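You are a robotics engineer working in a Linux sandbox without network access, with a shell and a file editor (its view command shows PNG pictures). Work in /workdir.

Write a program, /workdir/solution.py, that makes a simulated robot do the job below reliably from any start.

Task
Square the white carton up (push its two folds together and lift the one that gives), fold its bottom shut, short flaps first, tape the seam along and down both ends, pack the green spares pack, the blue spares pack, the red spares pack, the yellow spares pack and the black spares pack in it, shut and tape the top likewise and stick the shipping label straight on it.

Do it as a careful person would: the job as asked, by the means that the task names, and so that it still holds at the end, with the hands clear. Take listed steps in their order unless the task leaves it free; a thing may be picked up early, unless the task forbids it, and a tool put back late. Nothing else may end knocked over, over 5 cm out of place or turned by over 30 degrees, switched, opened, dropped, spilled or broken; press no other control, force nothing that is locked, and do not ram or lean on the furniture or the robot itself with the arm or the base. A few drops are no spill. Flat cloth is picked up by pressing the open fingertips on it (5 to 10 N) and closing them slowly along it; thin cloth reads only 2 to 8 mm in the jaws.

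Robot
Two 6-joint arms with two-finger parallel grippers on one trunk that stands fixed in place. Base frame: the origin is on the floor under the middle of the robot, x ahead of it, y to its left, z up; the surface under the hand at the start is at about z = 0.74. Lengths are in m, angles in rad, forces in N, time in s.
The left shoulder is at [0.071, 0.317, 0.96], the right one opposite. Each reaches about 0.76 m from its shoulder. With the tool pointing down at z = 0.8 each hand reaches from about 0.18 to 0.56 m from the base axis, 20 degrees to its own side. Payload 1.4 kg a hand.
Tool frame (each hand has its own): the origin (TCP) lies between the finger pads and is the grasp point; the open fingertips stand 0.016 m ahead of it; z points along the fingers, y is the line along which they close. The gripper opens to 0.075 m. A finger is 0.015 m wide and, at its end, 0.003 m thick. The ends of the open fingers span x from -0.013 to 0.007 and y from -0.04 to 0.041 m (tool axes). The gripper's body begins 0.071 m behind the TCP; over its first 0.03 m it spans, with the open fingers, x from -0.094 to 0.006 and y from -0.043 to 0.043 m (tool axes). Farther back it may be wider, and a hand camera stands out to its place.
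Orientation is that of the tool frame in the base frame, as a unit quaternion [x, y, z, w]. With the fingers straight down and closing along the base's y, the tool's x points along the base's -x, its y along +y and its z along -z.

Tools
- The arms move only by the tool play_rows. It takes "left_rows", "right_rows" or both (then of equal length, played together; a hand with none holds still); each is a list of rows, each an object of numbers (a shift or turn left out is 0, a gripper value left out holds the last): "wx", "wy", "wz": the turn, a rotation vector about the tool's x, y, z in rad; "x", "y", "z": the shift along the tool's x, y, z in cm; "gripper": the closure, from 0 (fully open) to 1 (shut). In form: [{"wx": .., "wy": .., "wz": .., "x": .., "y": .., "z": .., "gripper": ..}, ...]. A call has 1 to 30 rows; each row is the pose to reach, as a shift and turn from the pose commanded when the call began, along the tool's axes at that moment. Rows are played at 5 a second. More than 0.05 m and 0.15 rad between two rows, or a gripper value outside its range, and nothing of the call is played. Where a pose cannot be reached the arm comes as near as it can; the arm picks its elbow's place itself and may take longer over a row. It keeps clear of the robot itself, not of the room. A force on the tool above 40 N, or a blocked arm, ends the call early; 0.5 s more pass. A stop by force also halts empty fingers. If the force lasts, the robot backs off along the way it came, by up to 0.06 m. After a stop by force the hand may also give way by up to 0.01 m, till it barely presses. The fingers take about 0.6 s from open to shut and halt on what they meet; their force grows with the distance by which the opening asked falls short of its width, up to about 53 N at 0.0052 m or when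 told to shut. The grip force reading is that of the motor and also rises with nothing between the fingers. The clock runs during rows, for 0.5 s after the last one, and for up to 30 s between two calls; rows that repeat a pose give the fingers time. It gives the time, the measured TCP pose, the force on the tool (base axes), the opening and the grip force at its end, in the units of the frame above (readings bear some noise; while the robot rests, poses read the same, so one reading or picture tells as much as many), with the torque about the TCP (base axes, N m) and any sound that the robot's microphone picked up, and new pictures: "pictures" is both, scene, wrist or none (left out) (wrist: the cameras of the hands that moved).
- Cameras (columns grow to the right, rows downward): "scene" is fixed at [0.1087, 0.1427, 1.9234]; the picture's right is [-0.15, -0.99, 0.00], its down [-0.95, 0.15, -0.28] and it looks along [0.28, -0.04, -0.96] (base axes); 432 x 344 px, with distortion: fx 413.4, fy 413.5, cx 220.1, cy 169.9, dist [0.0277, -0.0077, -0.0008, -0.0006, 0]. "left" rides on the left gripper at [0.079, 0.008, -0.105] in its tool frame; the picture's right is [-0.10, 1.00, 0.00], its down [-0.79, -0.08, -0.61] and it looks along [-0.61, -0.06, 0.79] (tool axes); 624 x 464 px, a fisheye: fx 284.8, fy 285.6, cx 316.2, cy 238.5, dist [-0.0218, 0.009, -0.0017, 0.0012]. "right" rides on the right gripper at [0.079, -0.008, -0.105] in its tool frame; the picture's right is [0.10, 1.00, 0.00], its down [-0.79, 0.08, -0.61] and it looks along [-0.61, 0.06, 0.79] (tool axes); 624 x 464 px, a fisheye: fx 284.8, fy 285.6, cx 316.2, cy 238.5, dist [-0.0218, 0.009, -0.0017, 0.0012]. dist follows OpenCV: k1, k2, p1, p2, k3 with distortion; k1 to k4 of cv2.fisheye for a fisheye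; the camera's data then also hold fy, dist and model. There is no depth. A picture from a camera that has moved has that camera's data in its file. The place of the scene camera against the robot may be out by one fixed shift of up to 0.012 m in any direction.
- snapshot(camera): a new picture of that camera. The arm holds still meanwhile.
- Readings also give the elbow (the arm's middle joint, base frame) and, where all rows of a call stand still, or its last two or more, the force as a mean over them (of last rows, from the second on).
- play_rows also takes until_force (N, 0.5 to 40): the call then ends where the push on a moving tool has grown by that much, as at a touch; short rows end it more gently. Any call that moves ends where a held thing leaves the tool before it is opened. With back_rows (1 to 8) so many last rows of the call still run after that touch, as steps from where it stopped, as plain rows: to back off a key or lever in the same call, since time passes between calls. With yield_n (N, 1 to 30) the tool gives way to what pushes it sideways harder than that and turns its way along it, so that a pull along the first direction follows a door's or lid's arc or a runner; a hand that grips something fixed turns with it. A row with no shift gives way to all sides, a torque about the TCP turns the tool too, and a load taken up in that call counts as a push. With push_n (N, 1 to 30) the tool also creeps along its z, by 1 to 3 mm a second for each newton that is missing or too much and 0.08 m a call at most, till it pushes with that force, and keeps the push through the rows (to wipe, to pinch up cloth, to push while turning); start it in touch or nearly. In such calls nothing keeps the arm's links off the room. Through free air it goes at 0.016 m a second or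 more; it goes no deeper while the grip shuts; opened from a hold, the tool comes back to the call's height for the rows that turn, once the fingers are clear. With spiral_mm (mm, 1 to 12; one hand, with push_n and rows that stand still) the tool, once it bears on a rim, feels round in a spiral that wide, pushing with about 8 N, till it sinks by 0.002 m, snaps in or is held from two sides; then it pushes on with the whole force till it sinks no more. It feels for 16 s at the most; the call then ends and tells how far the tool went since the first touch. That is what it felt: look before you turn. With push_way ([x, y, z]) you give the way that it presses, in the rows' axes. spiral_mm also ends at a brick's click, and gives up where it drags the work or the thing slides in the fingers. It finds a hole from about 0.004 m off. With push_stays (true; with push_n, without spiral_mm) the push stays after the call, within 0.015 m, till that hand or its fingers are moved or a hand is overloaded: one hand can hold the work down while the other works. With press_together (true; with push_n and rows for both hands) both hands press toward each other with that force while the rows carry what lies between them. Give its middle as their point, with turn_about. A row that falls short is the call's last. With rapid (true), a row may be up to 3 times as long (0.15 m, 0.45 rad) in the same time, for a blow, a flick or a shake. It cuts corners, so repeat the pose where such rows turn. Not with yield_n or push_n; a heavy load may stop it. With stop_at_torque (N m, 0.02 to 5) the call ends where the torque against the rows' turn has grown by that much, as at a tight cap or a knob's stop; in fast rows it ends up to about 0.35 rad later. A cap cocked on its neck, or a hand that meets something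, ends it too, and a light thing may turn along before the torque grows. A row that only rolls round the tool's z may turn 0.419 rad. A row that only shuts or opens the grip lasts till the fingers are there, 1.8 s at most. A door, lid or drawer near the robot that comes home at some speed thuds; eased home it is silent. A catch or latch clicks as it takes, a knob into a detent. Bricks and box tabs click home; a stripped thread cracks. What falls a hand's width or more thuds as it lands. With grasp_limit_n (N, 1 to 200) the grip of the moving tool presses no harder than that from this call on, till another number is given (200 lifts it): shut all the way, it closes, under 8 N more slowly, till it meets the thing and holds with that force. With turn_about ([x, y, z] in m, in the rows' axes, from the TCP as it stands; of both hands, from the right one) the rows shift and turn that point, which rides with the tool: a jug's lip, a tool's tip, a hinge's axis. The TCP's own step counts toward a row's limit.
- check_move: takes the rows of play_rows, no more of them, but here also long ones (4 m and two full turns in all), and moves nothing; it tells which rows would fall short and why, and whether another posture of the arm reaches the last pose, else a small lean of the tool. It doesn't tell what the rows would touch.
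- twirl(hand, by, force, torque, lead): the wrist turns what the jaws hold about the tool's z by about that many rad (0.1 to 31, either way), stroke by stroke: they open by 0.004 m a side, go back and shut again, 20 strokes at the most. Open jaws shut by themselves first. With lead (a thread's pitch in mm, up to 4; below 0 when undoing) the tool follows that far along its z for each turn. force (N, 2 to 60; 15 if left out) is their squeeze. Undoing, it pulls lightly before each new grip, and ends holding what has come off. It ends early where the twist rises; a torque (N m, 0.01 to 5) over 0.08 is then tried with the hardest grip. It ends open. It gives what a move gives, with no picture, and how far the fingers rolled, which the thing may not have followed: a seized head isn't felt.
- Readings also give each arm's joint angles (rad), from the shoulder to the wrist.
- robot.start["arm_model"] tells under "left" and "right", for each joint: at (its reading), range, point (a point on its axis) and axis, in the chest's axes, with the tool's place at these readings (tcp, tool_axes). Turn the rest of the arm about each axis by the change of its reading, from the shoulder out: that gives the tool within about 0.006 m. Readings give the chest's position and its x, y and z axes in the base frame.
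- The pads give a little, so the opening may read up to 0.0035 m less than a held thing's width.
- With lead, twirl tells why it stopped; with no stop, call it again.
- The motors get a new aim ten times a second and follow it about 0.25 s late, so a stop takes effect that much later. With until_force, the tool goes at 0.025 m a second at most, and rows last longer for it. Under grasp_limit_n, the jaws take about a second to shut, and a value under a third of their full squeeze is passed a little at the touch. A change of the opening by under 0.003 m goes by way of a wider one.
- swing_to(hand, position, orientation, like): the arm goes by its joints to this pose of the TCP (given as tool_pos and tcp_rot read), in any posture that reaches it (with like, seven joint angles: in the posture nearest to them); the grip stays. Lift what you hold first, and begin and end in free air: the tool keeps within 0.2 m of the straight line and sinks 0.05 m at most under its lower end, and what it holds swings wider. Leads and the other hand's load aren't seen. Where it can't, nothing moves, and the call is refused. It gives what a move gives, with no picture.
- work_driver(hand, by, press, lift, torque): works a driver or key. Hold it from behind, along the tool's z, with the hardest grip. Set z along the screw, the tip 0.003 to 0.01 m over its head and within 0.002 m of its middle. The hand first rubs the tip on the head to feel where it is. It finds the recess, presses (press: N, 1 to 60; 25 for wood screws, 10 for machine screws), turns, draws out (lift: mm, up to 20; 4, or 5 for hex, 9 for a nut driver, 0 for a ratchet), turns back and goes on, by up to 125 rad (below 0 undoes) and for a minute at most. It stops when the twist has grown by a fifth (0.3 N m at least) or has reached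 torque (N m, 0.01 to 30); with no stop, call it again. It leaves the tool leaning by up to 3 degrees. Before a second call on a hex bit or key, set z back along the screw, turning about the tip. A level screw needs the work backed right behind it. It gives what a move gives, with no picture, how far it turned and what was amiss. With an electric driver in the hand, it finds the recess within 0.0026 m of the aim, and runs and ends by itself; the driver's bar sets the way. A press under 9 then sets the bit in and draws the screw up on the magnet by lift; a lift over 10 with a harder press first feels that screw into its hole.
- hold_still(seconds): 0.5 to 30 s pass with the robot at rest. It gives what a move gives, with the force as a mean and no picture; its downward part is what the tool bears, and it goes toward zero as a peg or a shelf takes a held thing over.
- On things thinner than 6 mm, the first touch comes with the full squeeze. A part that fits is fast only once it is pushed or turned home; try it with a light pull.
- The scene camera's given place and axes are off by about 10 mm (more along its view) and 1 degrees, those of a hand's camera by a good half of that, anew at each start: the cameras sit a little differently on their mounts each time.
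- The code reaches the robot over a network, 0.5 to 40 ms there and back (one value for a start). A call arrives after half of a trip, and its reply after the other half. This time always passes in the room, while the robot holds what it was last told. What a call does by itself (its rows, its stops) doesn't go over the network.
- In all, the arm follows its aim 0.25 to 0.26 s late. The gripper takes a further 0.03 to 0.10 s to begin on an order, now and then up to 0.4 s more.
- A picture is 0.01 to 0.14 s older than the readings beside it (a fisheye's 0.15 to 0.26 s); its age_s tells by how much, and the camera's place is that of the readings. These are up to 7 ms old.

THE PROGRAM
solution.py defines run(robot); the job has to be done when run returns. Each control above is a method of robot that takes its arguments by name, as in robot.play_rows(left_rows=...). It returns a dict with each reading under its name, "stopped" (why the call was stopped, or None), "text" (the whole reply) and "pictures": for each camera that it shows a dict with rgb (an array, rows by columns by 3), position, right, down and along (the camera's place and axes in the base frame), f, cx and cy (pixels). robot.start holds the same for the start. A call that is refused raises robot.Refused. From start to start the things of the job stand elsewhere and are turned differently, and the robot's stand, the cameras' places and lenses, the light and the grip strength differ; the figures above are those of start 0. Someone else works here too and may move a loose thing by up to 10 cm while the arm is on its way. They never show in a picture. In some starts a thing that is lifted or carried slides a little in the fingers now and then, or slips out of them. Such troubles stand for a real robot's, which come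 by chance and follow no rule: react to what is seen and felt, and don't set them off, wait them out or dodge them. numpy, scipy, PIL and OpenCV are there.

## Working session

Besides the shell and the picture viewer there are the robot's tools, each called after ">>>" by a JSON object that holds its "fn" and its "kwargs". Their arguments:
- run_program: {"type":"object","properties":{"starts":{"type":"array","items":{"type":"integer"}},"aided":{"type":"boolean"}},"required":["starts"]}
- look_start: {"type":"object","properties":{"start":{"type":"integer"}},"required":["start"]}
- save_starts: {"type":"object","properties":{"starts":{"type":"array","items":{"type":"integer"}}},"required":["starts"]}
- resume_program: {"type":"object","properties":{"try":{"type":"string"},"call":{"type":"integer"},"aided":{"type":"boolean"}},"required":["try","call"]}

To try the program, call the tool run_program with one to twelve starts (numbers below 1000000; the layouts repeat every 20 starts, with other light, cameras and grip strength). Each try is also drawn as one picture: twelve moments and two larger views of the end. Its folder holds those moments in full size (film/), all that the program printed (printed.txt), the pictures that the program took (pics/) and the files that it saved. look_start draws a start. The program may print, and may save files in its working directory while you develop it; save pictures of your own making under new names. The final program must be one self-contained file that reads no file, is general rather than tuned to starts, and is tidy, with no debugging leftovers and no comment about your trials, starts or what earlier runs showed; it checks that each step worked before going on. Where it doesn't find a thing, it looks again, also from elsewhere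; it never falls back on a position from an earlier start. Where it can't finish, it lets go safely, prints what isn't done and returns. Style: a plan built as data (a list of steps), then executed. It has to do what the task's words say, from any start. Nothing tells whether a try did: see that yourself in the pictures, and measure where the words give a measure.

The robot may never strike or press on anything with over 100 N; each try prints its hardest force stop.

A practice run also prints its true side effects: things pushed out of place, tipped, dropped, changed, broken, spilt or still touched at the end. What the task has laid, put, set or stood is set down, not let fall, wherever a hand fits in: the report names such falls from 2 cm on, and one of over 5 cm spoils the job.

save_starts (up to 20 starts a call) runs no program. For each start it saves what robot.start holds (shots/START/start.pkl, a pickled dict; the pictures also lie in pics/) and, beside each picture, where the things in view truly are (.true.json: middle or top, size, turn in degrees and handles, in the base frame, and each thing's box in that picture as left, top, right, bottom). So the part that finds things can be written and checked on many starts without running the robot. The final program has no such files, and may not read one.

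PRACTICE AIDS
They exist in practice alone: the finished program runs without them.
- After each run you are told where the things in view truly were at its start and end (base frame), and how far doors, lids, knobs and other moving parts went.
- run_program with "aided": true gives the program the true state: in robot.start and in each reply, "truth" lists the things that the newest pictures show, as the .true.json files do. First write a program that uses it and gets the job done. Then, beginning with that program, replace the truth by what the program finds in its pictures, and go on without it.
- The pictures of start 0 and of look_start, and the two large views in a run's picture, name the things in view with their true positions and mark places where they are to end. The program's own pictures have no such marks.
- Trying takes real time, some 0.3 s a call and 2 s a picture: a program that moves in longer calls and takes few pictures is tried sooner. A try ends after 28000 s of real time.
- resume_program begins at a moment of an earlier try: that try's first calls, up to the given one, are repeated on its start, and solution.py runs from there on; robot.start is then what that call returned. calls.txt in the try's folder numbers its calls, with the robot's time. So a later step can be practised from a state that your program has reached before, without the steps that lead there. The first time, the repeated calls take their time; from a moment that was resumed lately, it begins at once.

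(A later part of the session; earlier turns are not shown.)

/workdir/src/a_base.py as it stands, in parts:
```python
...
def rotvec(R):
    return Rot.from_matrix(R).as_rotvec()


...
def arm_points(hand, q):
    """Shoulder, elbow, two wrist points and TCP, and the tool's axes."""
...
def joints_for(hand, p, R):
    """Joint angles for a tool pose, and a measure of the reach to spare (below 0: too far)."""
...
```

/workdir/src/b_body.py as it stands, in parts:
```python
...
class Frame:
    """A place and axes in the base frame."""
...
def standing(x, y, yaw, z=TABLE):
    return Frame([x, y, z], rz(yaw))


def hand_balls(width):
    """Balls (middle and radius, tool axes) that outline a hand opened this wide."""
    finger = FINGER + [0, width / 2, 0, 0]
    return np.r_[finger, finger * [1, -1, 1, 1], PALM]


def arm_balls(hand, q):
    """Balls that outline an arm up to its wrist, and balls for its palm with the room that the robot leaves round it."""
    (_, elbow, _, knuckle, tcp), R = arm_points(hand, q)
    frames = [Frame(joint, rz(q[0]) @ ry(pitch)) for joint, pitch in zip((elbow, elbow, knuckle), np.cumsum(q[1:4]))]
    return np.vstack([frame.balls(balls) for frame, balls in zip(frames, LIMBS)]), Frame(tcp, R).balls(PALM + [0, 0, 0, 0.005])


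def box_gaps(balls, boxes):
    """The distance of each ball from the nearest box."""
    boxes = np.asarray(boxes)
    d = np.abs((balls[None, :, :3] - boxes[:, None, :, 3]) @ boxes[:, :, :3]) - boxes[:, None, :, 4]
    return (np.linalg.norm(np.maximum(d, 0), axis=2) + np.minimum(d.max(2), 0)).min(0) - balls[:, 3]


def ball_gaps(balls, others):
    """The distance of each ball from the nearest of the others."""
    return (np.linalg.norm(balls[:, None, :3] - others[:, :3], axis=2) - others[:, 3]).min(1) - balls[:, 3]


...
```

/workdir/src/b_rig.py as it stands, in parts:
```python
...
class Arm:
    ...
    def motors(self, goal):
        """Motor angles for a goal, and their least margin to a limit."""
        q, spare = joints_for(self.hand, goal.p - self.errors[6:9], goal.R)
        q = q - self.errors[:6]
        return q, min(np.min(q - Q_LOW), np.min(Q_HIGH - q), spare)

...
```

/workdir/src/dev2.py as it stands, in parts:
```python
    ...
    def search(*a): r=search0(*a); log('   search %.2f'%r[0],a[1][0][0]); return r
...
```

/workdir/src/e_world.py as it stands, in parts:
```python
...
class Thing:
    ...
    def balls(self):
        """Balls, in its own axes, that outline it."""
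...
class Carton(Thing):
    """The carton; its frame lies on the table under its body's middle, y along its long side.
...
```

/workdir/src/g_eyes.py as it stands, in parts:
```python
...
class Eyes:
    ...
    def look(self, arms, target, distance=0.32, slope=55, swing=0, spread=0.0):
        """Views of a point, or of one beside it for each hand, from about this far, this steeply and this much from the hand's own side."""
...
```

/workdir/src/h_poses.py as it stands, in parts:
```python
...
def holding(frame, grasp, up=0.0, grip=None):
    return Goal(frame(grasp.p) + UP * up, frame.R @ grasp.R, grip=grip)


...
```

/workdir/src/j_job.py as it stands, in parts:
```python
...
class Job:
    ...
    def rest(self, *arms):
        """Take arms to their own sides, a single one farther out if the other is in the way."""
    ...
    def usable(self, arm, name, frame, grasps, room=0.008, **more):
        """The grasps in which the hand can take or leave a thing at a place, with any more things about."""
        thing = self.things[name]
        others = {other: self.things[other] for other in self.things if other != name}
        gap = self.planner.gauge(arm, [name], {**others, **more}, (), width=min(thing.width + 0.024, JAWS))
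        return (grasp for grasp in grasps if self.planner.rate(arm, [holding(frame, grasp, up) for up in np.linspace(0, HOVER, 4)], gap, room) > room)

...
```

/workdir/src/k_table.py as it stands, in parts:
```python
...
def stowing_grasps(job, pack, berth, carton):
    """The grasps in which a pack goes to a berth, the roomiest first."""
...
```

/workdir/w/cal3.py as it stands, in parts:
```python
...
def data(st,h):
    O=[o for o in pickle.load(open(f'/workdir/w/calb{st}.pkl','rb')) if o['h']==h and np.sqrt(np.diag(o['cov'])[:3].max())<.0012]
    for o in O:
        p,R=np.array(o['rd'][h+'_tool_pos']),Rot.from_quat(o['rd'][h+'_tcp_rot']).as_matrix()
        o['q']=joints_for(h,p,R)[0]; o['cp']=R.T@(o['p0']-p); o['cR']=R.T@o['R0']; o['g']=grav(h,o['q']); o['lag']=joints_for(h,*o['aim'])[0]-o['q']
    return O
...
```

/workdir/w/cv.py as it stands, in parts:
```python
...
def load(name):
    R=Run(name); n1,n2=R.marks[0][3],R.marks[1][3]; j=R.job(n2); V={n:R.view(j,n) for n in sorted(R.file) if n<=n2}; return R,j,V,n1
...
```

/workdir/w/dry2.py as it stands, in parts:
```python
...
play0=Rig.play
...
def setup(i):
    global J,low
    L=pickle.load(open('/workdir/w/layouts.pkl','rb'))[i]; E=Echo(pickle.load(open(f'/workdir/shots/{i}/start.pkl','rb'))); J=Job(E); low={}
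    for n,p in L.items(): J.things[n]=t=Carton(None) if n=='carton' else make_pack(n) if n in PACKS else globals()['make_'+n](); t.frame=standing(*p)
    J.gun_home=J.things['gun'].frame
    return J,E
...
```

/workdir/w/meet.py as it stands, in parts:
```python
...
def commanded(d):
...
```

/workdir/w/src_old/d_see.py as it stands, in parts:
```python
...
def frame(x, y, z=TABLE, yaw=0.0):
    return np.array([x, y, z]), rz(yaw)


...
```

```bash
cd /workdir; cat > solution.py <<'E'
def run(robot):
    print(robot.start['text'][:1500])
E
cat w/dry2.py | head -60; cat w/exp_meet.py | head -40
```

```text
"""dry run of the whole plan on surveyed layouts: dry2.py [-v] layouts..."""
import sys; sys.path[:0]=['/workdir/src','/workdir/w']
import os; os.environ['OMP_NUM_THREADS']=os.environ['OPENBLAS_NUM_THREADS']='1'
from dev2 import *
class Echo:
    class Refused(Exception): pass
    def __init__(s,start): s.start=start; s.r=dict(start); s.n=0
    def play_rows(s,**kw):
        for h in SIDE:
            for w in kw.get(h+'_rows',[]):
                rows=kw[h+'_rows']
                if 'gripper' in w:
                    t=[f.f_locals['thing'].width for f,_ in traceback.walk_stack(sys._getframe()) if f.f_code.co_name=='take']
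                    s.r[h+'_gripper_width']=max(opening(w['gripper']),t[0] if t else .0003 if 'label' in where() else .002)
        s.r['clock']+=len(rows)/5+.5; s.n+=1; return dict(s.r,stopped=None,heard='rip, snap')
    def swing_to(s,**k): return dict(s.r,stopped=None)
    def hold_still(s,seconds): s.r["clock"]+=seconds; return dict(s.r,stopped=None)
def read(a,r):
    if not hasattr(a,'aim'): return read0(a,r)
    a.q=a.aim; a.width=r[a.hand+'_gripper_width']
read0=Arm.read; Arm.read=read
Eyes.view=lambda e,a:None; Eyes.spot=lambda *a,**k:20; g_eyes.overturned=lambda n:[]; Eyes.misfit=lambda *a:0; Eyes.match_carton=lambda e,v,c,s:(99+(c.slant=={2:2,25:25}.get(e.things['carton'].slant,90)),c)
for n,v in(('taped',1),('label_slant',0),('in_hand',None)): setattr(Eyes,n,lambda *a,v=v,**k:v)
play0=Rig.play
def play(g,paths,**k):
    P=J.planner
    for a,path in paths.items():
        hard=TRUNK+[b for n,t in J.things.items() if n!='carton' and not(where().split(':')[0] in('take','put','draw_near','take_label','stow') and np.linalg.norm(t.frame.p[:2]-path[-1].p[:2])<.07+.1*('draw' in where() or 'label' in where())) for b in t.boxes()]
        for i,G in list(enumerate(path))[::-2]:
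            o=g.other(a); B=P.posed(a,G); C=Carton(J.carton.frame,J.carton.stance,shut=90) if 'carton' in J.things else None
            for kind,v,lim in(('m',a.margin(G),.04),('hit',box_gaps(B[2:],hard).min(),.008),('arms',ball_gaps(B,P.posed(o,paths[o][i] if o in paths else None)).min(),.006),('box',box_gaps(np.delete(B[:PALM_END],FINGERS,0)[2:],J.carton.boxes()).min() if where().split(':')[0] not in('tip_over','squeeze','stow','shift','unclamp','fold_short_flaps') else 1,.004),('table',(np.delete(B[:PALM_END],FINGERS,0)@[0,0,1,-1]).min()-TABLE,.008)):
                k_=(where(),a.hand[0]*(kind!='arms'),kind)
                if v<low.get(k_,lim): low[k_]=round(float(v),3)
    play0(g,paths,**k)
Rig.play=play
def setup(i):
    global J,low
    L=pickle.load(open('/workdir/w/layouts.pkl','rb'))[i]; E=Echo(pickle.load(open(f'/workdir/shots/{i}/start.pkl','rb'))); J=Job(E); low={}
    for n,p in L.items(): J.things[n]=t=Carton(None) if n=='carton' else make_pack(n) if n in PACKS else globals()['make_'+n](); t.frame=standing(*p)
    J.gun_home=J.things['gun'].frame
    return J,E
def draw(J):
    im=np.full((450,750,3),255,np.uint8); px=lambda p:np.int32(np.c_[(.8-p[:,1])*500,(.95-p[:,0])*500])
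    for b,c in zip(J.layout.reserved,px(J.layout.reserved)): cv2.circle(im,c.tolist(),int(b[3]*500),(230,230,230),-1)
    cv2.polylines(im,[cv2.convexHull(px(J.things['table'].frame(block([*2*HALF_TABLE,0]))))],1,(0,150,0))
    col={'green':(0,160,0),'blue':(255,0,0),'red':(0,0,255),'yellow':(0,200,200),'gun':(0,100,255)}
    for n,t in J.things.items():
        for f,w in((t.frame,2),(J.first[n],1)):
            for s in (Carton(None) if n=='carton' and w==1 else t).solids: cv2.polylines(im,[cv2.convexHull(px(f(s)))],1,col.get(n,(0,0,0)),w)
    return im
def one(i):
    J,E=setup(i); o=f'{i}:'; t0=time.time(); J.first={n:t.frame for n,t in J.things.items()}; what='stations'; im=None
    try:
        J.rest(*J.arms); J.layout.choose_stations(); J.layout.choose_station('label',{'gun':J.things['gun']},[label_knack(J.things['feeder'])])
        for k,(what,action,*args) in list(enumerate(PLAN))[2:]:
            t=time.time(); c=E.r['clock']; action(J,*args)
            if '-v' in sys.argv or time.time()-t>15: o+=f' [{k} {time.time()-t:.0f}s sim {E.r["clock"]-c:.0f}]'
            if action is make_room: im=draw(J); G=J.things['gun']; o+=' '.join(f'{n[0]}({c.frame.p[0]*100:.0f},{c.frame.p[1]*100:.0f},{np.degrees(c.frame.yaw):.0f})' for n,c in [*J.layout.stations.items(),('G',G)])+' spare %.3f'%J.layout.spare(G)
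        o+=' DONE'
    except Exception as e: o+=f'\n   FAIL {what}: {e!r} '+str([f'{f.name}:{f.lineno}' for f in traceback.extract_tb(sys.exc_info()[2])][1:5])
import sys; sys.path.insert(0,'/workdir/src')
from dev2 import *
def gh(hand,p,R,w):
    q=joints_for(hand,p,R)[0]; B=arm_balls(hand,q)[0]
    return np.r_[B[:5],np.linspace(B[5],B[9],9),B[10:],Frame(p,R).balls(hand_balls(w))]
def ok(hand,p,R):
    q,s=joints_for(hand,p,R); return min((q-Q_LOW).min(),(Q_HIGH-q).min(),s)>.05
def run(robot):
    job=Job(robot); L,R=job.arms; rng=np.random.default_rng(int(robot.start['left_tool_pos'][0]*1e4)); data=[]
    C=Carton(standing(.47,-.04,rad(10)),'on flaps',shut=90)
    job.things['carton']=C; job.rest(L,R)
    job.go({L:dabbing(L,np.array([.33,.5,1.0]),(28,20,-55),grip=1)})
    job.go({R:taping(C,TAPE_DOWN[3:4])[0].but(grip=closure_for(.022))})
    job.go({L:anchoring(L,C,.03,28,20,-55)[0].but(UP*.06)})
    def row(a,p,Rm): return dict(zip(("x","y","z","wx","wy","wz"),map(float,[*(100*a.told[1].T@(p-a.told[0])),*rotvec(a.told[1].T@Rm)])))
    t0=time.time(); k=0
    while len(data)<500 and time.time()-t0<400:
        c=Carton(standing(rng.uniform(.43,.5),rng.uniform(-.1,.0),rad(rng.uniform(-3,14))),['on flaps','upright'][rng.integers(2)],shut=90)
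        keys=taping(c,TAPE_ON[-1:]+TAPE_DOWN); g=keys[rng.integers(len(keys))]
        pr,Rr=g.p+rng.normal(0,.012,3),g.R@turned(rng.normal(0,.08,3))
        if not ok('right',pr,Rr): continue
        B=gh('right',pr,Rr,.022)
        a=anchoring(L,c,rng.uniform(-.03,.07),rng.uniform(10,45),rng.uniform(-15,35),rng.uniform(-80,0))[0]
        d=unit(rng.normal(0,1,3)+[-.5,0,-.5]); p0=a.p+rng.normal(0,.03,3)+UP*.04
        s=np.linspace(0,.12,25); gaps=np.array([ball_gaps(gh('left',p0+d*x,a.R,0),B).min() if ok('left',p0+d*x,a.R) else np.nan for x in s])
        if not gaps[0]>.03 or not (gaps<-.012).any(): continue
        e=np.argmax(gaps<-.012)
        if np.isnan(gaps[:e]).any(): continue
        b=max(np.argmax(gaps<.04)-1,0); xs=np.linspace(s[b],s[e],27)
        lr=[row(L,*L.told),row(L,p0+UP*.03,a.R),row(L,p0,a.R)]+[row(L,p0+d*x,a.R) for x in xs]
        try: r=robot.check_move(left_rows=lr,right_rows=[row(R,pr,Rr)]*30)
        except robot.Refused as ex: print(ex); break
        if k<2: print(r['text'][:500], list(r))
        k+=1
        m=re.search(r'row (\d+): the arm would meet the other',r['text']); i=int(m[1])-4 if m else 27
        if i<0: continue
        qs=[joints_for('left',p0+d*xs[j],a.R)[0] if 0<=j<27 else None for j in (i-1,i)]
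        data.append((*qs,joints_for('right',pr,Rr)[0]))
    print(k,len(data),sum(d[0] is None for d in data),sum(d[1] is None for d in data),time.time()-t0); pickle.dump(data,open('meet.pkl','wb'))
```

>>> {"fn": "resume_program", "kwargs": {"try": "099_start83", "call": 310}}

```text
start 83: the program ran to its end; ended at 591 s after 0 calls; force stops 0; side effects: none; picture: runs/100_start83/film.png
truly, at the start (base frame, m): white carton middle [0.352, 0.189, 0.742], turned -90.0 degrees; spares pack middle [0.381, 0.397, 0.76], turned -114.0 degrees; white carton inside top [0.307, 0.188, 0.828], turned -90.0 degrees; spares pack middle [0.284, 0.377, 0.756], turned 81.0 degrees; spares pack middle [0.508, 0.479, 0.753], turned 25.0 degrees; spares pack middle [0.318, 0.532, 0.755], turned 76.0 degrees; spares pack middle [0.526, 0.184, 0.752], turned -98.0 degrees; shipping label middle [0.406, -0.4, 0.815], turned -109.0 degrees; white carton back bottom flap middle [0.259, 0.018, 0.752], turned to 0.0 degrees (shut 90.0, open 0.0); white carton back wall middle [0.353, 0.019, 0.752], turned to 178.0 degrees (shut 90.0, open 0.0); white carton back top flap middle [0.447, 0.02, 0.752], turned to 0.0 degrees (shut 90.0, open 0.0); white carton front bottom flap middle [0.258, 0.188, 0.742], turned to 0.0 degrees (shut 90.0, open 0.0); white carton left bottom flap middle [0.262, 0.223, 0.749], turned to 0.0 degrees (shut 90.0, open 0.0); white carton left wall middle [0.352, 0.224, 0.749], turned to 2.0 degrees (shut 90.0, open 0.0); white carton left top flap middle [0.441, 0.225, 0.749], turned to 0.0 degrees (shut 90.0, open 0.0); red tape gun middle [0.363, -0.206, 0.769], turned 2.0 degrees
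truly, at the end (base frame, m): white carton middle [0.53, 0.08, 0.792], turned -91.0 degrees; spares pack middle [0.475, 0.12, 0.767], turned 91.0 degrees; white carton inside top [0.443, 0.081, 0.748], turned -91.0 degrees; spares pack middle [0.34, 0.424, 0.756], turned 81.0 degrees; spares pack middle [0.508, 0.479, 0.753], turned 25.0 degrees; spares pack middle [0.318, 0.532, 0.755], turned 76.0 degrees; spares pack middle [0.554, 0.324, 0.752], turned -90.0 degrees; shipping label middle [0.406, -0.4, 0.815], turned -109.0 degrees; red tape gun middle [0.262, -0.316, 0.769], turned -106.0 degrees; label feeder middle [0.431, -0.408, 0.777], turned -109.0 degrees; white carton left top flap middle [0.444, 0.202, 0.882], turned to -0.0 degrees (shut 90.0, open 0.0); white carton left wall middle [0.444, 0.202, 0.792], turned to 89.1 degrees (shut 90.0, open 0.0); white carton right top flap middle [0.441, -0.042, 0.882], turned to -0.0 degrees (shut 90.0, open 0.0); white carton back top flap middle [0.357, 0.08, 0.886], turned to 1.1 degrees (shut 90.0, open 0.0); white carton back wall middle [0.356, 0.08, 0.792], turned to 90.9 degrees (shut 90.0, open 0.0); white carton right wall middle [0.441, -0.042, 0.792], turned to 89.1 degrees (shut 90.0, open 0.0)
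truly, parts that move: white carton back bottom flap turns from 90 (shut) to 0 (open) degrees: 0 at the start, 0 to 90.3 on the way, 90.1 at the end; white carton back wall turns from 90 (shut) to 0 (open) degrees: 178 at the start, 45.2 to 178 on the way, 90.9 at the end; white carton back top flap turns from 90 (shut) to 0 (open) degrees: 0 at the start, -0.8 to 3.4 on the way, 1.1 at the end; white carton front bottom flap turns from 90 (shut) to 0 (open) degrees: 0 at the start, -0.6 to 90.3 on the way, 90.2 at the end; white carton left bottom flap turns from 90 (shut) to 0 (open) degrees: 0 at the start, -0.3 to 133.7 on the way, 89.9 at the end; white carton left wall turns from 90 (shut) to 0 (open) degrees: 2 at the start, 2 to 134.8 on the way, 89.1 at the end; white carton left top flap turns from 90 (shut) to 0 (open) degrees: 0 at the start, 0 to 0 on the way, -0 at the end; white carton front top flap turns from 90 (shut) to 0 (open) degrees: 0 at the start, -2.6 to 2.2 on the way, -0.1 at the end
clock: 590.6
left_tool_pos: [0.1875, 0.4135, 0.9123]
left_tcp_rot: [0.904, -0.173, 0.382, 0.086]
left_contact_force: [0.4, -1.6, -0.2]
left_torque: [0.02, 0.07, -0.05]
left_gripper_width: 0.0745
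left_finger_force: 0.1
left_joint angles: [-1.635, -0.037, 0.0, 2.541, 1.082, 0.876, 0.965]
left_elbow: [0.0589, 0.3111, 1.224]
left hand out of reach, approached as far as the arm can: row 16 (row 16: the arm would meet the robot's body; short by 0.016 m and 0.105 rad)
right_tool_pos: [0.2665, -0.3286, 0.9915]
right_tcp_rot: [-0.373, 0.928, 0.013, 0.003]
right_contact_force: [1.2, 0.5, -0.7]
right_torque: [0.07, -0.01, -0.02]
right_gripper_width: 0.0597
right_finger_force: 0.0
right_joint angles: [-0.01, -0.126, 0.0, 1.895, 1.375, 1.545, -0.777]
right_elbow: [0.0469, -0.2999, 1.2219]
left joints allow a turn about the tool's z of: [1.047, 0.0]
chest position: [0.0001, -0.0001, 0.96]
chest axes: [[1.0, 0.0, 0.0], [0.0, 1.0, 0.0], [0.0, 0.0, 1.0]]
```

```bash
cd /workdir/w; cat > q.py <<'E'
import sys; sys.path.insert(0,'/workdir/src')
from dev2 import *
q=np.array([-1.635,-.037,2.541,1.082,.876,.965])
P,R=arm_points('left',q); print(P)
L,palm=arm_balls('left',q)
print((np.linalg.norm(L[8:,None,:3]-L[:3,:3],axis=2)-L[:3,3]-L[8:,3:]).round(3))
H=Frame(P[4],R).balls(hand_balls(.075))
print(ball_gaps(H,L[:8]).round(3)); print(box_gaps(np.r_[L,H],TRUNK).round(3))
E
python q.py; cat meet2.py
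```

```text
[[ 0.059  0.28   0.96 ]
 [ 0.059  0.29   1.224]
 [ 0.047  0.096  1.063]
 [ 0.049  0.128  0.996]
 [-0.05   0.215  0.885]]
[[0.146 0.109 0.07 ]
 [0.125 0.092 0.059]
 [0.113 0.088 0.069]
 [0.107 0.089 0.077]
 [0.11  0.104 0.107]
 [0.115 0.137 0.162]
 [0.114 0.141 0.173]]
[ 0.116  0.119  0.117  0.096  0.117  0.09   0.124  0.086  0.116  0.148  0.088  0.092  0.089  0.061  0.089  0.048  0.095  0.034  0.076  0.119  0.109  0.116  0.129  0.031  0.044  0.065  0.059  0.06
  0.067  0.038  0.014 -0.013]
[-0.015  0.068  0.135  0.208  0.169  0.152  0.112  0.117  0.111  0.099  0.063  0.049  0.032  0.019  0.008 -0.015 -0.013  0.     0.001  0.013  0.007  0.029  0.012  0.026  0.043  0.043  0.046  0.06
  0.063  0.074  0.062  0.094  0.061  0.103  0.105  0.088  0.069  0.05   0.06   0.063  0.038  0.065  0.069  0.064  0.08   0.051  0.002]
from meet import *
def g2(h,p,R,w):
    q=joints_for(h,p,R)[0]; l,palm=arm_balls(h,q); return np.r_[l,Frame(p,R).balls(hand_balls(w)),palm]
for d in sorted(glob.glob('/workdir/runs/'+sys.argv[1]+'*')):
    if not os.path.exists(d+'/log.pkl'): continue
    W={int(l[1:].split()[0]):l.split()[2] for l in open(d+'/trace.txt') if l[0]=='#'}
    low=[]
    for n,rows,rep,rd in commanded(d):
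        best=(9,)
        for i,c in enumerate(rows):
            A,B=(g2(h,*c[h],rep[h+'_gripper_width']) for h in SIDE); D=np.linalg.norm(A[:,None,:3]-B[:,:3],axis=2)-A[:,3:]-B[:,3]
            best=min(best,(round(D.min()*1000),n,i+1,*map(int,np.unravel_index(D.argmin(),D.shape)),W[min([k for k in W if k>=n]or[max(W)])],'MEET'*('would meet' in rep['text'])))
            if 'would meet' in rep['text'] and i<16: print(round(D.min()*1000),end=' ')
        low.append(best)
    print(d[-7:],sorted(low)[:3])
```

```bash
cd /workdir/w; cat > q.py <<'E'
from dry2 import *
J,E=setup(3); J.rest(*J.arms); a=J.left
q=joints_for('left',np.array([0.1875, 0.4135, 0.9123]),Rot.from_quat([0.904, -0.173, 0.382, 0.086]).as_matrix())[0]; print(q)
def rep(q):
    P,R=arm_points('left',q)
    L,palm=arm_balls('left',q)
    H=Frame(P[4],R).balls(hand_balls(.075))
    g=ball_gaps(H,L[:8]); b=box_gaps(np.r_[L[2:],H],TRUNK); w=ball_gaps(L[10:],L[:2])
    print(q.round(2),P[4],'self %.3f #%d'%(g.min(),g.argmin()),'trunk %.3f #%d'%(b.min(),b.argmin()-13),'wrist %.3f'%w.min())
rep(q); print(arm_points('left',q)[0])
J.things['carton']=Carton(standing(.443,.081,0),'upright')
J.things['blue'].frame=standing(.284,.377,rad(81))
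for gr in J.usable(a,'blue',J.things['blue'].frame,stowing_grasps(J,J.things['blue'],BERTHS['blue'],J.carton)): break
J.go({a:holding(J.things['blue'].frame,gr,HOVER)})
def pl(g,paths,**k):
    for G in paths[a]: rep(a.motors(G)[0])
    play0(g,paths,**k)
Rig.play=pl
J.eyes.look([a],J.things['blue'].frame(J.things['blue'].centre),.28,65,0)
E
python q.py
```

```text
[ 1.634 -0.038  2.541  1.081  0.696 -0.967]
[ 1.63 -0.04  2.54  1.08  0.7  -0.97] [0.187 0.414 0.912] self 0.025 #8 trunk 0.022 #9 wrist 0.088
[[0.059 0.32  0.96 ]
 [0.059 0.31  1.224]
 [0.047 0.504 1.063]
 [0.049 0.472 0.996]
 [0.187 0.414 0.912]]
[ 0.27 -0.09  2.41  0.72 -0.26 -1.21] [0.276 0.364 0.854] self 0.092 #7 trunk 0.067 #5 wrist 0.110
[ 0.36 -0.1   2.36  0.8  -0.17 -1.2 ] [0.272 0.367 0.866] self 0.087 #7 trunk 0.068 #1 wrist 0.118
[ 0.46 -0.1   2.32  0.89 -0.07 -1.2 ] [0.268 0.369 0.88 ] self 0.082 #7 trunk 0.064 #1 wrist 0.125
[ 0.55 -0.11  2.27  0.98  0.03 -1.19] [0.265 0.372 0.897] self 0.080 #7 trunk 0.065 #1 wrist 0.133
[ 0.64 -0.12  2.23  1.06  0.13 -1.19] [0.263 0.375 0.915] self 0.079 #7 trunk 0.072 #1 wrist 0.140
[ 0.73 -0.13  2.18  1.15  0.23 -1.19] [0.261 0.378 0.936] self 0.081 #7 trunk 0.084 #1 wrist 0.147
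[ 0.83 -0.13  2.13  1.23  0.32 -1.18] [0.26  0.382 0.958] self 0.087 #7 trunk 0.101 #1 wrist 0.154
[ 0.92 -0.14  2.09  1.32  0.42 -1.18] [0.259 0.388 0.982] self 0.090 #8 trunk 0.122 #1 wrist 0.161
[ 1.03 -0.13  2.15  1.29  0.46 -1.15] [0.246 0.398 0.969] self 0.078 #8 trunk 0.106 #1 wrist 0.151
[ 1.15 -0.11  2.22  1.26  0.5  -1.12] [0.234 0.405 0.958] self 0.066 #8 trunk 0.092 #1 wrist 0.141
[ 1.26 -0.09  2.28  1.24  0.55 -1.09] [0.221 0.411 0.947] self 0.055 #8 trunk 0.079 #9 wrist 0.130
[ 1.37 -0.08  2.35  1.21  0.59 -1.06] [0.209 0.414 0.938] self 0.044 #8 trunk 0.063 #9 wrist 0.120
[ 1.49 -0.06  2.42  1.18  0.63 -1.03] [0.199 0.416 0.93 ] self 0.034 #8 trunk 0.049 #9 wrist 0.109
[ 1.6  -0.05  2.48  1.15  0.67 -1.  ] [0.189 0.416 0.923] self 0.025 #8 trunk 0.036 #9 wrist 0.098
[ 1.71 -0.03  2.55  1.13  0.71 -0.97] [0.181 0.415 0.918] self 0.017 #8 trunk 0.026 #9 wrist 0.087
```

```bash
cd /workdir/w; cat meet.py | head -30; cat > q.py <<'E'
from meet import *
for d in sorted(glob.glob('/workdir/runs/09[3-6]*')):
    if not os.path.exists(d+'/log.pkl'): continue
    W={int(l[1:].split()[0]):l.split()[2] for l in open(d+'/trace.txt') if l[0]=='#'}
    low=[];low2=[]
    for n,rows,rep,rd in commanded(d):
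        for c in rows[::-2]:
            for h in SIDE:
                p,R=c[h]; q=joints_for(h,p,R)[0]; L=arm_balls(h,q)[0]; H=Frame(p,R).balls(hand_balls(rep[h+'_gripper_width']))
                g=ball_gaps(H,L[:1]); w=W[min([k for k in W if k>=n]or[max(W)])]; low.append((round(g.min()*1000),int(g.argmin()),h[0],w))
                g=ball_gaps(H,L[1:8]); low2.append((round(g.min()*1000),int(g.argmin()),h[0],w))
    print(d[-7:],min(low),min(low2))
E
timeout 550 python q.py
```

```text
"""meet.py GLOB: commanded arm-arm gaps (nominal model) at failing rows and the closest passes"""
from rp import *
import re
def gh(hand,p,R,w):
    q=joints_for(hand,p,R)[0]; B=arm_balls(hand,q)[0]
    return np.r_[np.linspace(B[0],B[1],2),np.linspace(B[1],B[3],8),B[4:5],np.linspace(B[5],B[9],13),B[10:],Frame(p,R).balls(hand_balls(w))]
NAMES=['sh']*2+['up']*8+['elb']+[f'fore{i}' for i in range(13)]+['hous0','hous1']+[f'fin{i%10}' for i in range(20)]+[f'palm{i}' for i in range(6)]+['mot0','mot1','knuck','br0','br1','cam']
def pair(A,B,k=1):
    d=np.linalg.norm(A[:,None,:3]-B[:,:3],axis=2)-A[:,3:]-B[:,3]
    return ' '.join(f'L{NAMES[i]}-R{NAMES[d[i].argmin()]} {d[i].min()*1000:.0f}' for i in np.argsort(d.min(1))[:k])
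def commanded(d):
    log=pickle.load(open(d+'/log.pkl','rb')); told=None
    for n,name,kw,rep in log:
        if 'left_tool_pos' not in rep: continue
        rd={h:(np.array(rep[h+'_tool_pos']),Rot.from_quat(rep[h+'_tcp_rot']).as_matrix()) for h in SIDE}
        if told is None: told=dict(rd)
        if name=='swing_to': told[kw['hand']]=(np.array(kw['position']),Rot.from_quat(kw['orientation']).as_matrix())
        if name=='play_rows':
            N=max(len(kw.get(h+'_rows',[])) for h in SIDE); rows=[]
            for i in range(N):
                cur=dict(told)
                for h in SIDE:
                    if h+'_rows' in kw: w=kw[h+'_rows'][i]; cur[h]=(told[h][0]+told[h][1]@[w['x'],w['y'],w['z']]/100,told[h][1]@turned([w['wx'],w['wy'],w['wz']]))
                rows.append(cur)
            yield n,rows,rep,rd
            told=dict(rd) if rep['stopped'] else dict(cur)
if __name__=='__main__':
  for d in sorted(glob.glob(f'/workdir/runs/{sys.argv[1]}*')):
    if not os.path.exists(d+'/log.pkl'): continue
    low=[]
start55 (-20, 31, 'r', 'take:58') (-19, 30, 'r', 'locate:102')
start57 (15, 31, 'r', 'calibrate:24') (29, 31, 'l', 'rest:36')
start58 (7, 18, 'l', 'take:62') (19, 31, 'l', 'find_tube:9')
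start60 (13, 28, 'l', 'calibrate:24') (26, 31, 'l', 'rest:36')
start61 (8, 27, 'r', 'calibrate:24') (9, 31, 'r', 'find_tube:9')
start62 (17, 22, 'l', 'calibrate:24') (24, 31, 'l', 'rest:36')
start63 (16, 22, 'l', 'survey:37') (24, 31, 'l', 'rest:36')
start64 (11, 31, 'l', 'survey:37') (20, 31, 'r', 'calibrate:24')
start65 (24, 22, 'l', 'survey:37') (22, 31, 'l', 'rest:36')
start66 (14, 22, 'l', 'find_tube:9') (11, 31, 'l', 'calibrate:24')
start67 (14, 31, 'l', 'calibrate:24') (49, 31, 'l', 'calibrate:24')
start57 (16, 31, 'r', 'calibrate:24') (18, 31, 'r', 'calibrate:24')
start61 (10, 27, 'l', 'calibrate:24') (12, 31, 'r', 'find_tube:9')
start65 (8, 31, 'r', 'lay_label:17') (4, 31, 'r', 'lay_label:17')
start67 (14, 31, 'l', 'calibrate:24') (49, 31, 'l', 'calibrate:24')
start68 (20, 22, 'l', 'locate:119') (57, 31, 'l', 'rest:36')
start69 (17, 22, 'l', 'survey:37') (23, 31, 'l', 'rest:36')
start70 (11, 31, 'r', 'take:62') (24, 31, 'r', 'find_tube:9')
start71 (10, 31, 'l', 'survey:37') (14, 31, 'r', 'calibrate:24')
start72 (16, 22, 'l', 'locate:119') (22, 31, 'l', 'find_tube:9')
start73 (14, 28, 'r', 'calibrate:24') (28, 31, 'r', 'find_tube:9')
start75 (21, 22, 'l', 'survey:37') (31, 31, 'l', 'rest:36')
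```

```bash
cd /workdir; cat > w/exp_body.py <<'E'
import sys; sys.path.insert(0,'/workdir/src')
from dev2 import *
def run(robot):
    job=Job(robot); L,R=job.arms; rng=np.random.default_rng(int(robot.start['left_tool_pos'][0]*1e4)); data=[]
    job.rest(L,R)
    def row(a,p,Rm): return dict(zip(("x","y","z","wx","wy","wz"),map(float,[*(100*a.told[1].T@(p-a.told[0])),*rotvec(a.told[1].T@Rm)])))
    def gap(h,q):
        P,Rm=arm_points(h,q); B=arm_balls(h,q)[0]; H=Frame(P[4],Rm).balls(hand_balls(.075))
        return min(ball_gaps(H,B[:8]).min()+.01,box_gaps(np.r_[B[2:],H],TRUNK).min()),(H[:,2]-H[:,3]).min()-TABLE,(H[:,1]*SIDE[h]).min()
    t0=time.time(); k=0
    while time.time()-t0<330:
        a=job.arms[k%2]; h=a.hand
        q=rng.uniform(Q_LOW+.12,Q_HIGH-.12); g,t,y=gap(h,q)
        if not(0<g<.035) or t<0 or y<-.05: continue
        P,Rm=arm_points(h,q)
        if P[4][0]<.08 or not np.allclose(joints_for(h,P[4],Rm)[0],q): continue
        qs=a.q+(q-a.q)*(1-np.linspace(1,0,31)[1:,None]**1.8)
        G=[gap(h,x)[0] for x in qs]
        if min(G)<g-.002: continue
        rows=[row(a,arm_points(h,x)[0][4],arm_points(h,x)[1]) for x in qs]
        try: r=robot.check_move(**{h+'_rows':rows})
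        except robot.Refused as ex: print(ex); continue
        k+=1
        m=re.search(r'row (\d+): ([^;)]*)',r['text'])
        data.append((h,qs,int(m[1])-1 if m else 30,m[2] if m else ''))
    from collections import Counter
    print(k,Counter(d[3][:50] for d in data)); pickle.dump(data,open('body.pkl','wb'))
E
cp w/exp_body.py solution.py
```

```text
(no output)
```

>>> {"fn": "run_program", "kwargs": {"starts": [0,1,2], "aided": true}}

```text
start 0: the program ran to its end; ended at 63 s after 1720 calls; force stops 0; side effects: none; picture: runs/101_start0/film.png
truly, at the start (base frame, m): white carton middle [0.366, 0.153, 0.742], turned -73.0 degrees; spares pack middle [0.649, 0.178, 0.76], turned 89.0 degrees; white carton inside top [0.323, 0.14, 0.828], turned -73.0 degrees; spares pack middle [0.455, 0.547, 0.756], turned 20.0 degrees; spares pack middle [0.442, 0.365, 0.753], turned -110.0 degrees; spares pack middle [0.551, 0.447, 0.755], turned -124.0 degrees; spares pack middle [0.594, 0.312, 0.752], turned -43.0 degrees; shipping label middle [0.622, -0.415, 0.815], turned -126.0 degrees; white carton back bottom flap middle [0.324, -0.037, 0.752], turned to 0.0 degrees (shut 90.0, open 0.0); white carton back wall middle [0.414, -0.01, 0.752], turned to 178.0 degrees (shut 90.0, open 0.0); white carton front bottom flap middle [0.276, 0.126, 0.742], turned to 0.0 degrees (shut 90.0, open 0.0); white carton left bottom flap middle [0.269, 0.161, 0.749], turned to 0.0 degrees (shut 90.0, open 0.0); white carton back top flap middle [0.504, 0.017, 0.752], turned to 0.0 degrees (shut 90.0, open 0.0); white carton left wall middle [0.356, 0.187, 0.749], turned to 2.0 degrees (shut 90.0, open 0.0); white carton front top flap middle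 [0.456, 0.18, 0.742], turned to 0.0 degrees (shut 90.0, open 0.0); red tape gun middle [0.463, -0.256, 0.769], turned 2.0 degrees
truly, at the end (base frame, m): white carton middle [0.366, 0.153, 0.742], turned -73.0 degrees; spares pack middle [0.649, 0.178, 0.76], turned 89.0 degrees; white carton inside top [0.323, 0.14, 0.828], turned -73.0 degrees; spares pack middle [0.455, 0.547, 0.756], turned 20.0 degrees; spares pack middle [0.442, 0.365, 0.753], turned -110.0 degrees; spares pack middle [0.551, 0.447, 0.755], turned -124.0 degrees; spares pack middle [0.594, 0.312, 0.752], turned -43.0 degrees; shipping label middle [0.622, -0.415, 0.815], turned -126.0 degrees; white carton left wall middle [0.356, 0.187, 0.749], turned to 2.0 degrees (shut 90.0, open 0.0); white carton left bottom flap middle [0.269, 0.161, 0.749], turned to 0.0 degrees (shut 90.0, open 0.0); white carton left top flap middle [0.442, 0.212, 0.749], turned to 0.0 degrees (shut 90.0, open 0.0); white carton front bottom flap middle [0.276, 0.126, 0.742], turned to 0.0 degrees (shut 90.0, open 0.0); red tape gun middle [0.463, -0.256, 0.769], turned 2.0 degrees; white carton front top flap middle [0.456, 0.18, 0.742], turned to 0.0 degrees (shut 90.0, open 0.0); white carton right bottom flap middle [0.338, -0.069, 0.745], turned to -0.0 degrees (shut 90.0, open 0.0); white carton back bottom flap middle [0.324, -0.037, 0.752], turned to 0.0 degrees (shut 90.0, open 0.0)
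truly, parts that move: white carton back bottom flap turns from 90 (shut) to 0 (open) degrees: 0 at the start, 0 to 0 on the way, 0 at the end; white carton back wall turns from 90 (shut) to 0 (open) degrees: 178 at the start, 178 to 178 on the way, 178 at the end; white carton front bottom flap turns from 90 (shut) to 0 (open) degrees: 0 at the start, 0 to 0 on the way, 0 at the end; white carton left bottom flap turns from 90 (shut) to 0 (open) degrees: 0 at the start, 0 to 0 on the way, 0 at the end; white carton back top flap turns from 90 (shut) to 0 (open) degrees: 0 at the start, 0 to 0 on the way, 0 at the end; white carton left wall turns from 90 (shut) to 0 (open) degrees: 2 at the start, 2 to 2 on the way, 2 at the end; white carton front top flap turns from 90 (shut) to 0 (open) degrees: 0 at the start, 0 to 0 on the way, 0 at the end; white carton left top flap turns from 90 (shut) to 0 (open) degrees: 0 at the start, 0 to 0 on the way, 0 at the end
1717 Counter({'': 1494, "the arm would meet the robot's body": 82, 'joint 4 at its end (1 is at the shoulder': 45, 'the arm is stretched': 38, 'joint 6 at its end (1 is at the shoulder': 37, "the arm can't take that pose from this posture": 17, 'joint 3 at its end (1 is at the shoulder': 2, 'joint 4, 5 at its end (1 is at the shoulder': 1, 'joint 5 at its end (1 is at the shoulder': 1})

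start 1: the program ran to its end; ended at 54 s after 1737 calls; force stops 0; side effects: none; picture: runs/101_start1/film.png
truly, at the start (base frame, m): white carton middle [0.266, 0.048, 0.742], turned -90.0 degrees; spares pack middle [0.5, 0.417, 0.76], turned -126.0 degrees; white carton inside top [0.221, 0.048, 0.828], turned -90.0 degrees; spares pack middle [0.283, 0.449, 0.756], turned -109.0 degrees; spares pack middle [0.261, 0.292, 0.753], turned 172.0 degrees; spares pack middle [0.43, 0.3, 0.755], turned 39.0 degrees; spares pack middle [0.485, 0.146, 0.752], turned -167.0 degrees; shipping label middle [0.52, -0.534, 0.815], turned -117.0 degrees; white carton back wall middle [0.267, -0.122, 0.752], turned to 178.0 degrees (shut 90.0, open 0.0); white carton left wall middle [0.266, 0.083, 0.749], turned to 2.0 degrees (shut 90.0, open 0.0); white carton back top flap middle [0.36, -0.122, 0.752], turned to 0.0 degrees (shut 90.0, open 0.0); white carton front top flap middle [0.36, 0.048, 0.742], turned to 0.0 degrees (shut 90.0, open 0.0); white carton back bottom flap middle [0.173, -0.122, 0.752], turned to 0.0 degrees (shut 90.0, open 0.0); white carton front bottom flap middle [0.172, 0.048, 0.742], turned to 0.0 degrees (shut 90.0, open 0.0); white carton left top flap middle [0.356, 0.083, 0.749], turned to 0.0 degrees (shut 90.0, open 0.0); white carton left bottom flap middle [0.176, 0.083, 0.749], turned to 0.0 degrees (shut 90.0, open 0.0)
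truly, at the end (base frame, m): white carton middle [0.266, 0.048, 0.742], turned -90.0 degrees; spares pack middle [0.5, 0.417, 0.76], turned -126.0 degrees; white carton inside top [0.221, 0.048, 0.828], turned -90.0 degrees; spares pack middle [0.283, 0.449, 0.756], turned -109.0 degrees; spares pack middle [0.261, 0.292, 0.753], turned 172.0 degrees; spares pack middle [0.43, 0.3, 0.755], turned 39.0 degrees; spares pack middle [0.485, 0.146, 0.752], turned -167.0 degrees; shipping label middle [0.52, -0.534, 0.815], turned -117.0 degrees; red tape gun middle [0.363, -0.356, 0.769], turned 2.0 degrees; white carton right wall middle [0.267, -0.157, 0.745], turned to 2.0 degrees (shut 90.0, open 0.0); white carton right top flap middle [0.357, -0.157, 0.745], turned to -0.0 degrees (shut 90.0, open 0.0); white carton right bottom flap middle [0.177, -0.157, 0.745], turned to -0.0 degrees (shut 90.0, open 0.0); white carton back wall middle [0.267, -0.122, 0.752], turned to 178.0 degrees (shut 90.0, open 0.0); white carton back top flap middle [0.36, -0.122, 0.752], turned to 0.0 degrees (shut 90.0, open 0.0); white carton back bottom flap middle [0.173, -0.122, 0.752], turned to 0.0 degrees (shut 90.0, open 0.0); white carton left wall middle [0.266, 0.083, 0.749], turned to 2.0 degrees (shut 90.0, open 0.0)
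truly, parts that move: white carton back wall turns from 90 (shut) to 0 (open) degrees: 178 at the start, 178 to 178 on the way, 178 at the end; white carton left wall turns from 90 (shut) to 0 (open) degrees: 2 at the start, 2 to 2 on the way, 2 at the end; white carton back top flap turns from 90 (shut) to 0 (open) degrees: 0 at the start, 0 to 0 on the way, 0 at the end; white carton front top flap turns from 90 (shut) to 0 (open) degrees: 0 at the start, 0 to 0 on the way, 0 at the end; white carton back bottom flap turns from 90 (shut) to 0 (open) degrees: 0 at the start, 0 to 0 on the way, 0 at the end; white carton front bottom flap turns from 90 (shut) to 0 (open) degrees: 0 at the start, 0 to 0 on the way, 0 at the end; white carton left top flap turns from 90 (shut) to 0 (open) degrees: 0 at the start, 0 to 0 on the way, 0 at the end; white carton left bottom flap turns from 90 (shut) to 0 (open) degrees: 0 at the start, 0 to 0 on the way, 0 at the end
1734 Counter({'': 1515, "the arm would meet the robot's body": 94, 'the arm is stretched': 43, 'joint 4 at its end (1 is at the shoulder': 39, 'joint 6 at its end (1 is at the shoulder': 33, "the arm can't take that pose from this posture": 8, 'joint 4, 6 at its end (1 is at the shoulder': 2})

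start 2: the program ran to its end; ended at 91 s after 1589 calls; force stops 0; side effects: none; picture: runs/101_start2/film.png
truly, at the start (base frame, m): white carton middle [0.315, 0.277, 0.742], turned -70.0 degrees; spares pack middle [0.421, 0.562, 0.76], turned -155.0 degrees; white carton inside top [0.274, 0.261, 0.828], turned -70.0 degrees; spares pack middle [0.294, 0.673, 0.756], turned 10.0 degrees; spares pack middle [0.522, 0.347, 0.753], turned 129.0 degrees; spares pack middle [0.214, 0.456, 0.755], turned 88.0 degrees; spares pack middle [0.564, 0.203, 0.752], turned -30.0 degrees; shipping label middle [0.352, -0.317, 0.815], turned -89.0 degrees; white carton back bottom flap middle [0.287, 0.085, 0.752], turned to 0.0 degrees (shut 90.0, open 0.0); white carton back wall middle [0.375, 0.118, 0.752], turned to 178.0 degrees (shut 90.0, open 0.0); red tape gun middle [0.363, -0.156, 0.769], turned 2.0 degrees; white carton back top flap middle [0.463, 0.15, 0.752], turned to 0.0 degrees (shut 90.0, open 0.0); white carton front bottom flap middle [0.228, 0.244, 0.742], turned to 0.0 degrees (shut 90.0, open 0.0); white carton left bottom flap middle [0.219, 0.278, 0.749], turned to 0.0 degrees (shut 90.0, open 0.0); white carton left wall middle [0.303, 0.31, 0.749], turned to 2.0 degrees (shut 90.0, open 0.0); white carton front top flap middle [0.403, 0.31, 0.742], turned to 0.0 degrees (shut 90.0, open 0.0)
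truly, at the end (base frame, m): white carton middle [0.315, 0.277, 0.742], turned -70.0 degrees; spares pack middle [0.421, 0.562, 0.76], turned -155.0 degrees; white carton inside top [0.274, 0.261, 0.828], turned -70.0 degrees; spares pack middle [0.294, 0.673, 0.756], turned 10.0 degrees; spares pack middle [0.522, 0.347, 0.753], turned 129.0 degrees; spares pack middle [0.214, 0.456, 0.755], turned 88.0 degrees; spares pack middle [0.564, 0.203, 0.752], turned -30.0 degrees; shipping label middle [0.352, -0.317, 0.815], turned -89.0 degrees; label feeder middle [0.378, -0.316, 0.777], turned -89.0 degrees; white carton left wall middle [0.303, 0.31, 0.749], turned to 2.0 degrees (shut 90.0, open 0.0); white carton left bottom flap middle [0.219, 0.278, 0.749], turned to 0.0 degrees (shut 90.0, open 0.0); white carton front bottom flap middle [0.228, 0.244, 0.742], turned to 0.0 degrees (shut 90.0, open 0.0); white carton left top flap middle [0.387, 0.341, 0.749], turned to 0.0 degrees (shut 90.0, open 0.0); white carton front top flap middle [0.403, 0.31, 0.742], turned to 0.0 degrees (shut 90.0, open 0.0); red tape gun middle [0.363, -0.156, 0.769], turned 2.0 degrees; white carton back wall middle [0.375, 0.118, 0.752], turned to 178.0 degrees (shut 90.0, open 0.0)
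truly, parts that move: white carton back bottom flap turns from 90 (shut) to 0 (open) degrees: 0 at the start, 0 to 0 on the way, 0 at the end; white carton back wall turns from 90 (shut) to 0 (open) degrees: 178 at the start, 178 to 178 on the way, 178 at the end; white carton back top flap turns from 90 (shut) to 0 (open) degrees: 0 at the start, 0 to 0 on the way, 0 at the end; white carton front bottom flap turns from 90 (shut) to 0 (open) degrees: 0 at the start, 0 to 0 on the way, 0 at the end; white carton left bottom flap turns from 90 (shut) to 0 (open) degrees: 0 at the start, 0 to 0 on the way, 0 at the end; white carton left wall turns from 90 (shut) to 0 (open) degrees: 2 at the start, 2 to 2 on the way, 2 at the end; white carton front top flap turns from 90 (shut) to 0 (open) degrees: 0 at the start, 0 to 0 on the way, 0 at the end; white carton left top flap turns from 90 (shut) to 0 (open) degrees: 0 at the start, 0 to 0 on the way, 0 at the end
1586 Counter({'': 1378, "the arm would meet the robot's body": 85, 'joint 4 at its end (1 is at the shoulder': 42, 'joint 6 at its end (1 is at the shoulder': 41, 'the arm is stretched': 31, "the arm can't take that pose from this posture": 6, 'joint 5 at its end (1 is at the shoulder': 1, 'joint 4, 5 at its end (1 is at the shoulder': 1, 'joint 3 at its end (1 is at the shoulder': 1})
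```

```bash
cd /workdir/w; cat > body.py <<'E'
import sys; sys.path.insert(0,'/workdir/src')
from dev2 import *
D=sum((pickle.load(open(f,'rb')) for f in glob.glob('/workdir/runs/101*/body.pkl')),[])
def balls(h,q):
    P,Rm=arm_points(h,q); B=arm_balls(h,q)[0]; return B,Frame(P[4],Rm).balls(hand_balls(.075))
M=[(h,qs[i]) for h,qs,i,w in D if 'body' in w]; F=[(h,qs[i-1]) for h,qs,i,w in D if i>0 and (not w or 'body' in w)]
if __name__=='__main__':
  out=[]
  for h,q in M:
    B,H=balls(h,q); A=np.r_[B[2:],H]; s=np.linalg.norm(H[:,None,:3]-B[:,:3],axis=2)-H[:,3:]-B[:,3]; t=np.array([box_gaps(A,[b]) for b in TRUNK])
    i,j=np.unravel_index(s[:,:8].argmin(),s[:,:8].shape); k,l=np.unravel_index(t.argmin(),t.shape)
    out.append((round(1000*min(s[:,:8].min()+.01,t.min())),f'self {s[i,j]*1000:.0f} h{i} l{j} trunk {t[k,l]*1000:.0f} b{k} h{l-13} at {(A[l,:3]*[1,SIDE[h],1]).round(2)} fore {s[29:,8:13].min()*1000:.0f} q{q.round(1)} {h[0]}'))
  out.sort(reverse=True); print(np.percentile([o[0] for o in out],[10,50,75,90,100]))
  for o in out[:90:3]: print(*o)
E
python body.py
```

```text
[ 2.  8. 13. 22. 47.]
47 self 37 h8 l0 trunk 53 b0 h9 at [0.1  0.42 0.92] fore 44 q[ 1.3  0.1  2.3  1.3  0.6 -1. ] l
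39 self 82 h31 l0 trunk 39 b0 h7 at [0.14 0.47 0.83] fore 38 q[ 1.6  0.4  2.5  0.2  1.  -0.8] l
37 self 94 h28 l0 trunk 37 b0 h17 at [0.13 0.47 0.82] fore 85 q[-1.4  0.1  2.8 -0.1 -0.2  1.1] r
33 self 129 h28 l7 trunk 33 b2 h9 at [0.1  0.03 1.48] fore 100 q[-1.1 -0.1  1.5 -1.   0.3  1.6] l
29 self 19 h9 l0 trunk 47 b3 h9 at [0.12 0.38 0.95] fore 46 q[ 1.  -0.1  2.4  1.3  0.5 -1.4] l
28 self 18 h7 l0 trunk 32 b0 h1 at [0.09 0.42 0.89] fore 62 q[ 1.7 -0.4  2.4  1.1  0.3 -0.7] l
26 self 105 h31 l0 trunk 26 b0 h30 at [0.18 0.43 0.89] fore 59 q[-1.3  0.6  2.8 -1.  -0.8  1.3] r
25 self 113 h28 l7 trunk 25 b0 h0 at [0.08 0.45 0.83] fore 66 q[ 1.6  0.7  1.9  1.3  0.1 -0.8] l
22 self 12 h8 l0 trunk 29 b3 h9 at [0.12 0.37 0.92] fore 39 q[ 1.1 -0.   2.5  1.3  0.7 -1. ] l
21 self 11 h8 l0 trunk 21 b3 h9 at [0.12 0.36 0.91] fore 34 q[ 1.1 -0.1  2.6  1.2  0.8 -1.1] l
19 self 9 h18 l0 trunk 26 b4 h18 at [0.12 0.35 0.94] fore 49 q[-1.4 -0.8  2.7  1.1 -0.9  1. ] r
19 self 28 h17 l0 trunk 19 b0 h11 at [0.14 0.41 0.88] fore 66 q[-1.7 -0.2  2.5  1.  -0.6  0.6] r
18 self 8 h4 l0 trunk 54 b3 h2 at [0.14 0.34 0.96] fore 63 q[ 0.9 -0.6  2.3  1.4  0.1 -1.5] l
18 self 24 h31 l0 trunk 18 b0 h31 at [0.09 0.39 0.9 ] fore 92 q[-1.4 -0.2  2.6  1.2 -1.3 -1.5] r
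17 self 7 h31 l0 trunk 23 b0 h8 at [0.17 0.44 0.89] fore 62 q[ 1.1  0.1  2.4  0.9  0.8 -0. ] l
17 self 112 h28 l7 trunk 17 b2 h9 at [0.08 0.1  1.35] fore 96 q[ 0.9 -0.5  2.1 -1.3 -0.7 -0.8] r
16 self 35 h28 l0 trunk 16 b0 h13 at [0.15 0.44 0.88] fore 97 q[-0.7 -0.7  2.8  0.6  0.6  1.5] r
15 self 5 h8 l0 trunk 63 b1 h-11 at [0.08 0.11 1.11] fore 48 q[ 1.7 -0.9  2.5  1.3  0.6 -0.7] l
15 self 5 h31 l0 trunk 46 b0 h10 at [0.19 0.33 0.9 ] fore 77 q[ 0.  -0.4  2.4  1.2 -0.5 -0.6] l
14 self 4 h31 l1 trunk 95 b4 h-13 at [-0.    0.35  1.05] fore 68 q[ 0.7 -0.8  2.3  1.2  1.1  0.4] r
14 self 30 h31 l0 trunk 14 b0 h31 at [0.11 0.38 0.89] fore 70 q[1.4 0.  2.7 0.2 0.9 0. ] l
14 self 11 h28 l0 trunk 14 b0 h19 at [0.1  0.37 0.88] fore 64 q[ 0.6 -0.6  2.8  0.7 -0.7  1.8] l
13 self 3 h31 l1 trunk 14 b0 h10 at [0.18 0.18 0.87] fore 74 q[-0.1  0.4  2.3  1.2 -1.1 -0.4] r
13 self 105 h18 l0 trunk 13 b0 h19 at [0.18 0.37 0.84] fore 72 q[-0.6  0.4  2.4  0.8 -0.4  1.7] r
12 self 38 h31 l0 trunk 12 b0 h31 at [0.07 0.2  0.89] fore 91 q[-1.3  0.1  2.4  1.1 -1.1 -1.3] l
12 self 2 h31 l0 trunk 80 b0 h10 at [0.2  0.34 0.93] fore 75 q[-0.  -0.7  2.4  1.1  0.   0.3] r
12 self 2 h19 l0 trunk 25 b3 h19 at [0.13 0.34 0.94] fore 45 q[-0.  -0.5  2.6  1.3 -0.8  1.1] l
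11 self 8 h23 l0 trunk 11 b0 h19 at [0.1  0.19 0.88] fore 54 q[-1.9 -0.1  2.7  1.2 -1.1  0.2] l
11 self 104 h7 l0 trunk 11 b0 h8 at [0.18 0.44 0.85] fore 62 q[-0.9  0.4  2.3  0.8  0.3 -0.9] r
11 self 1 h31 l1 trunk 47 b0 h0 at [0.2  0.34 0.89] fore 64 q[ 0.9 -0.1  2.4  1.1  0.7  0. ] l
```

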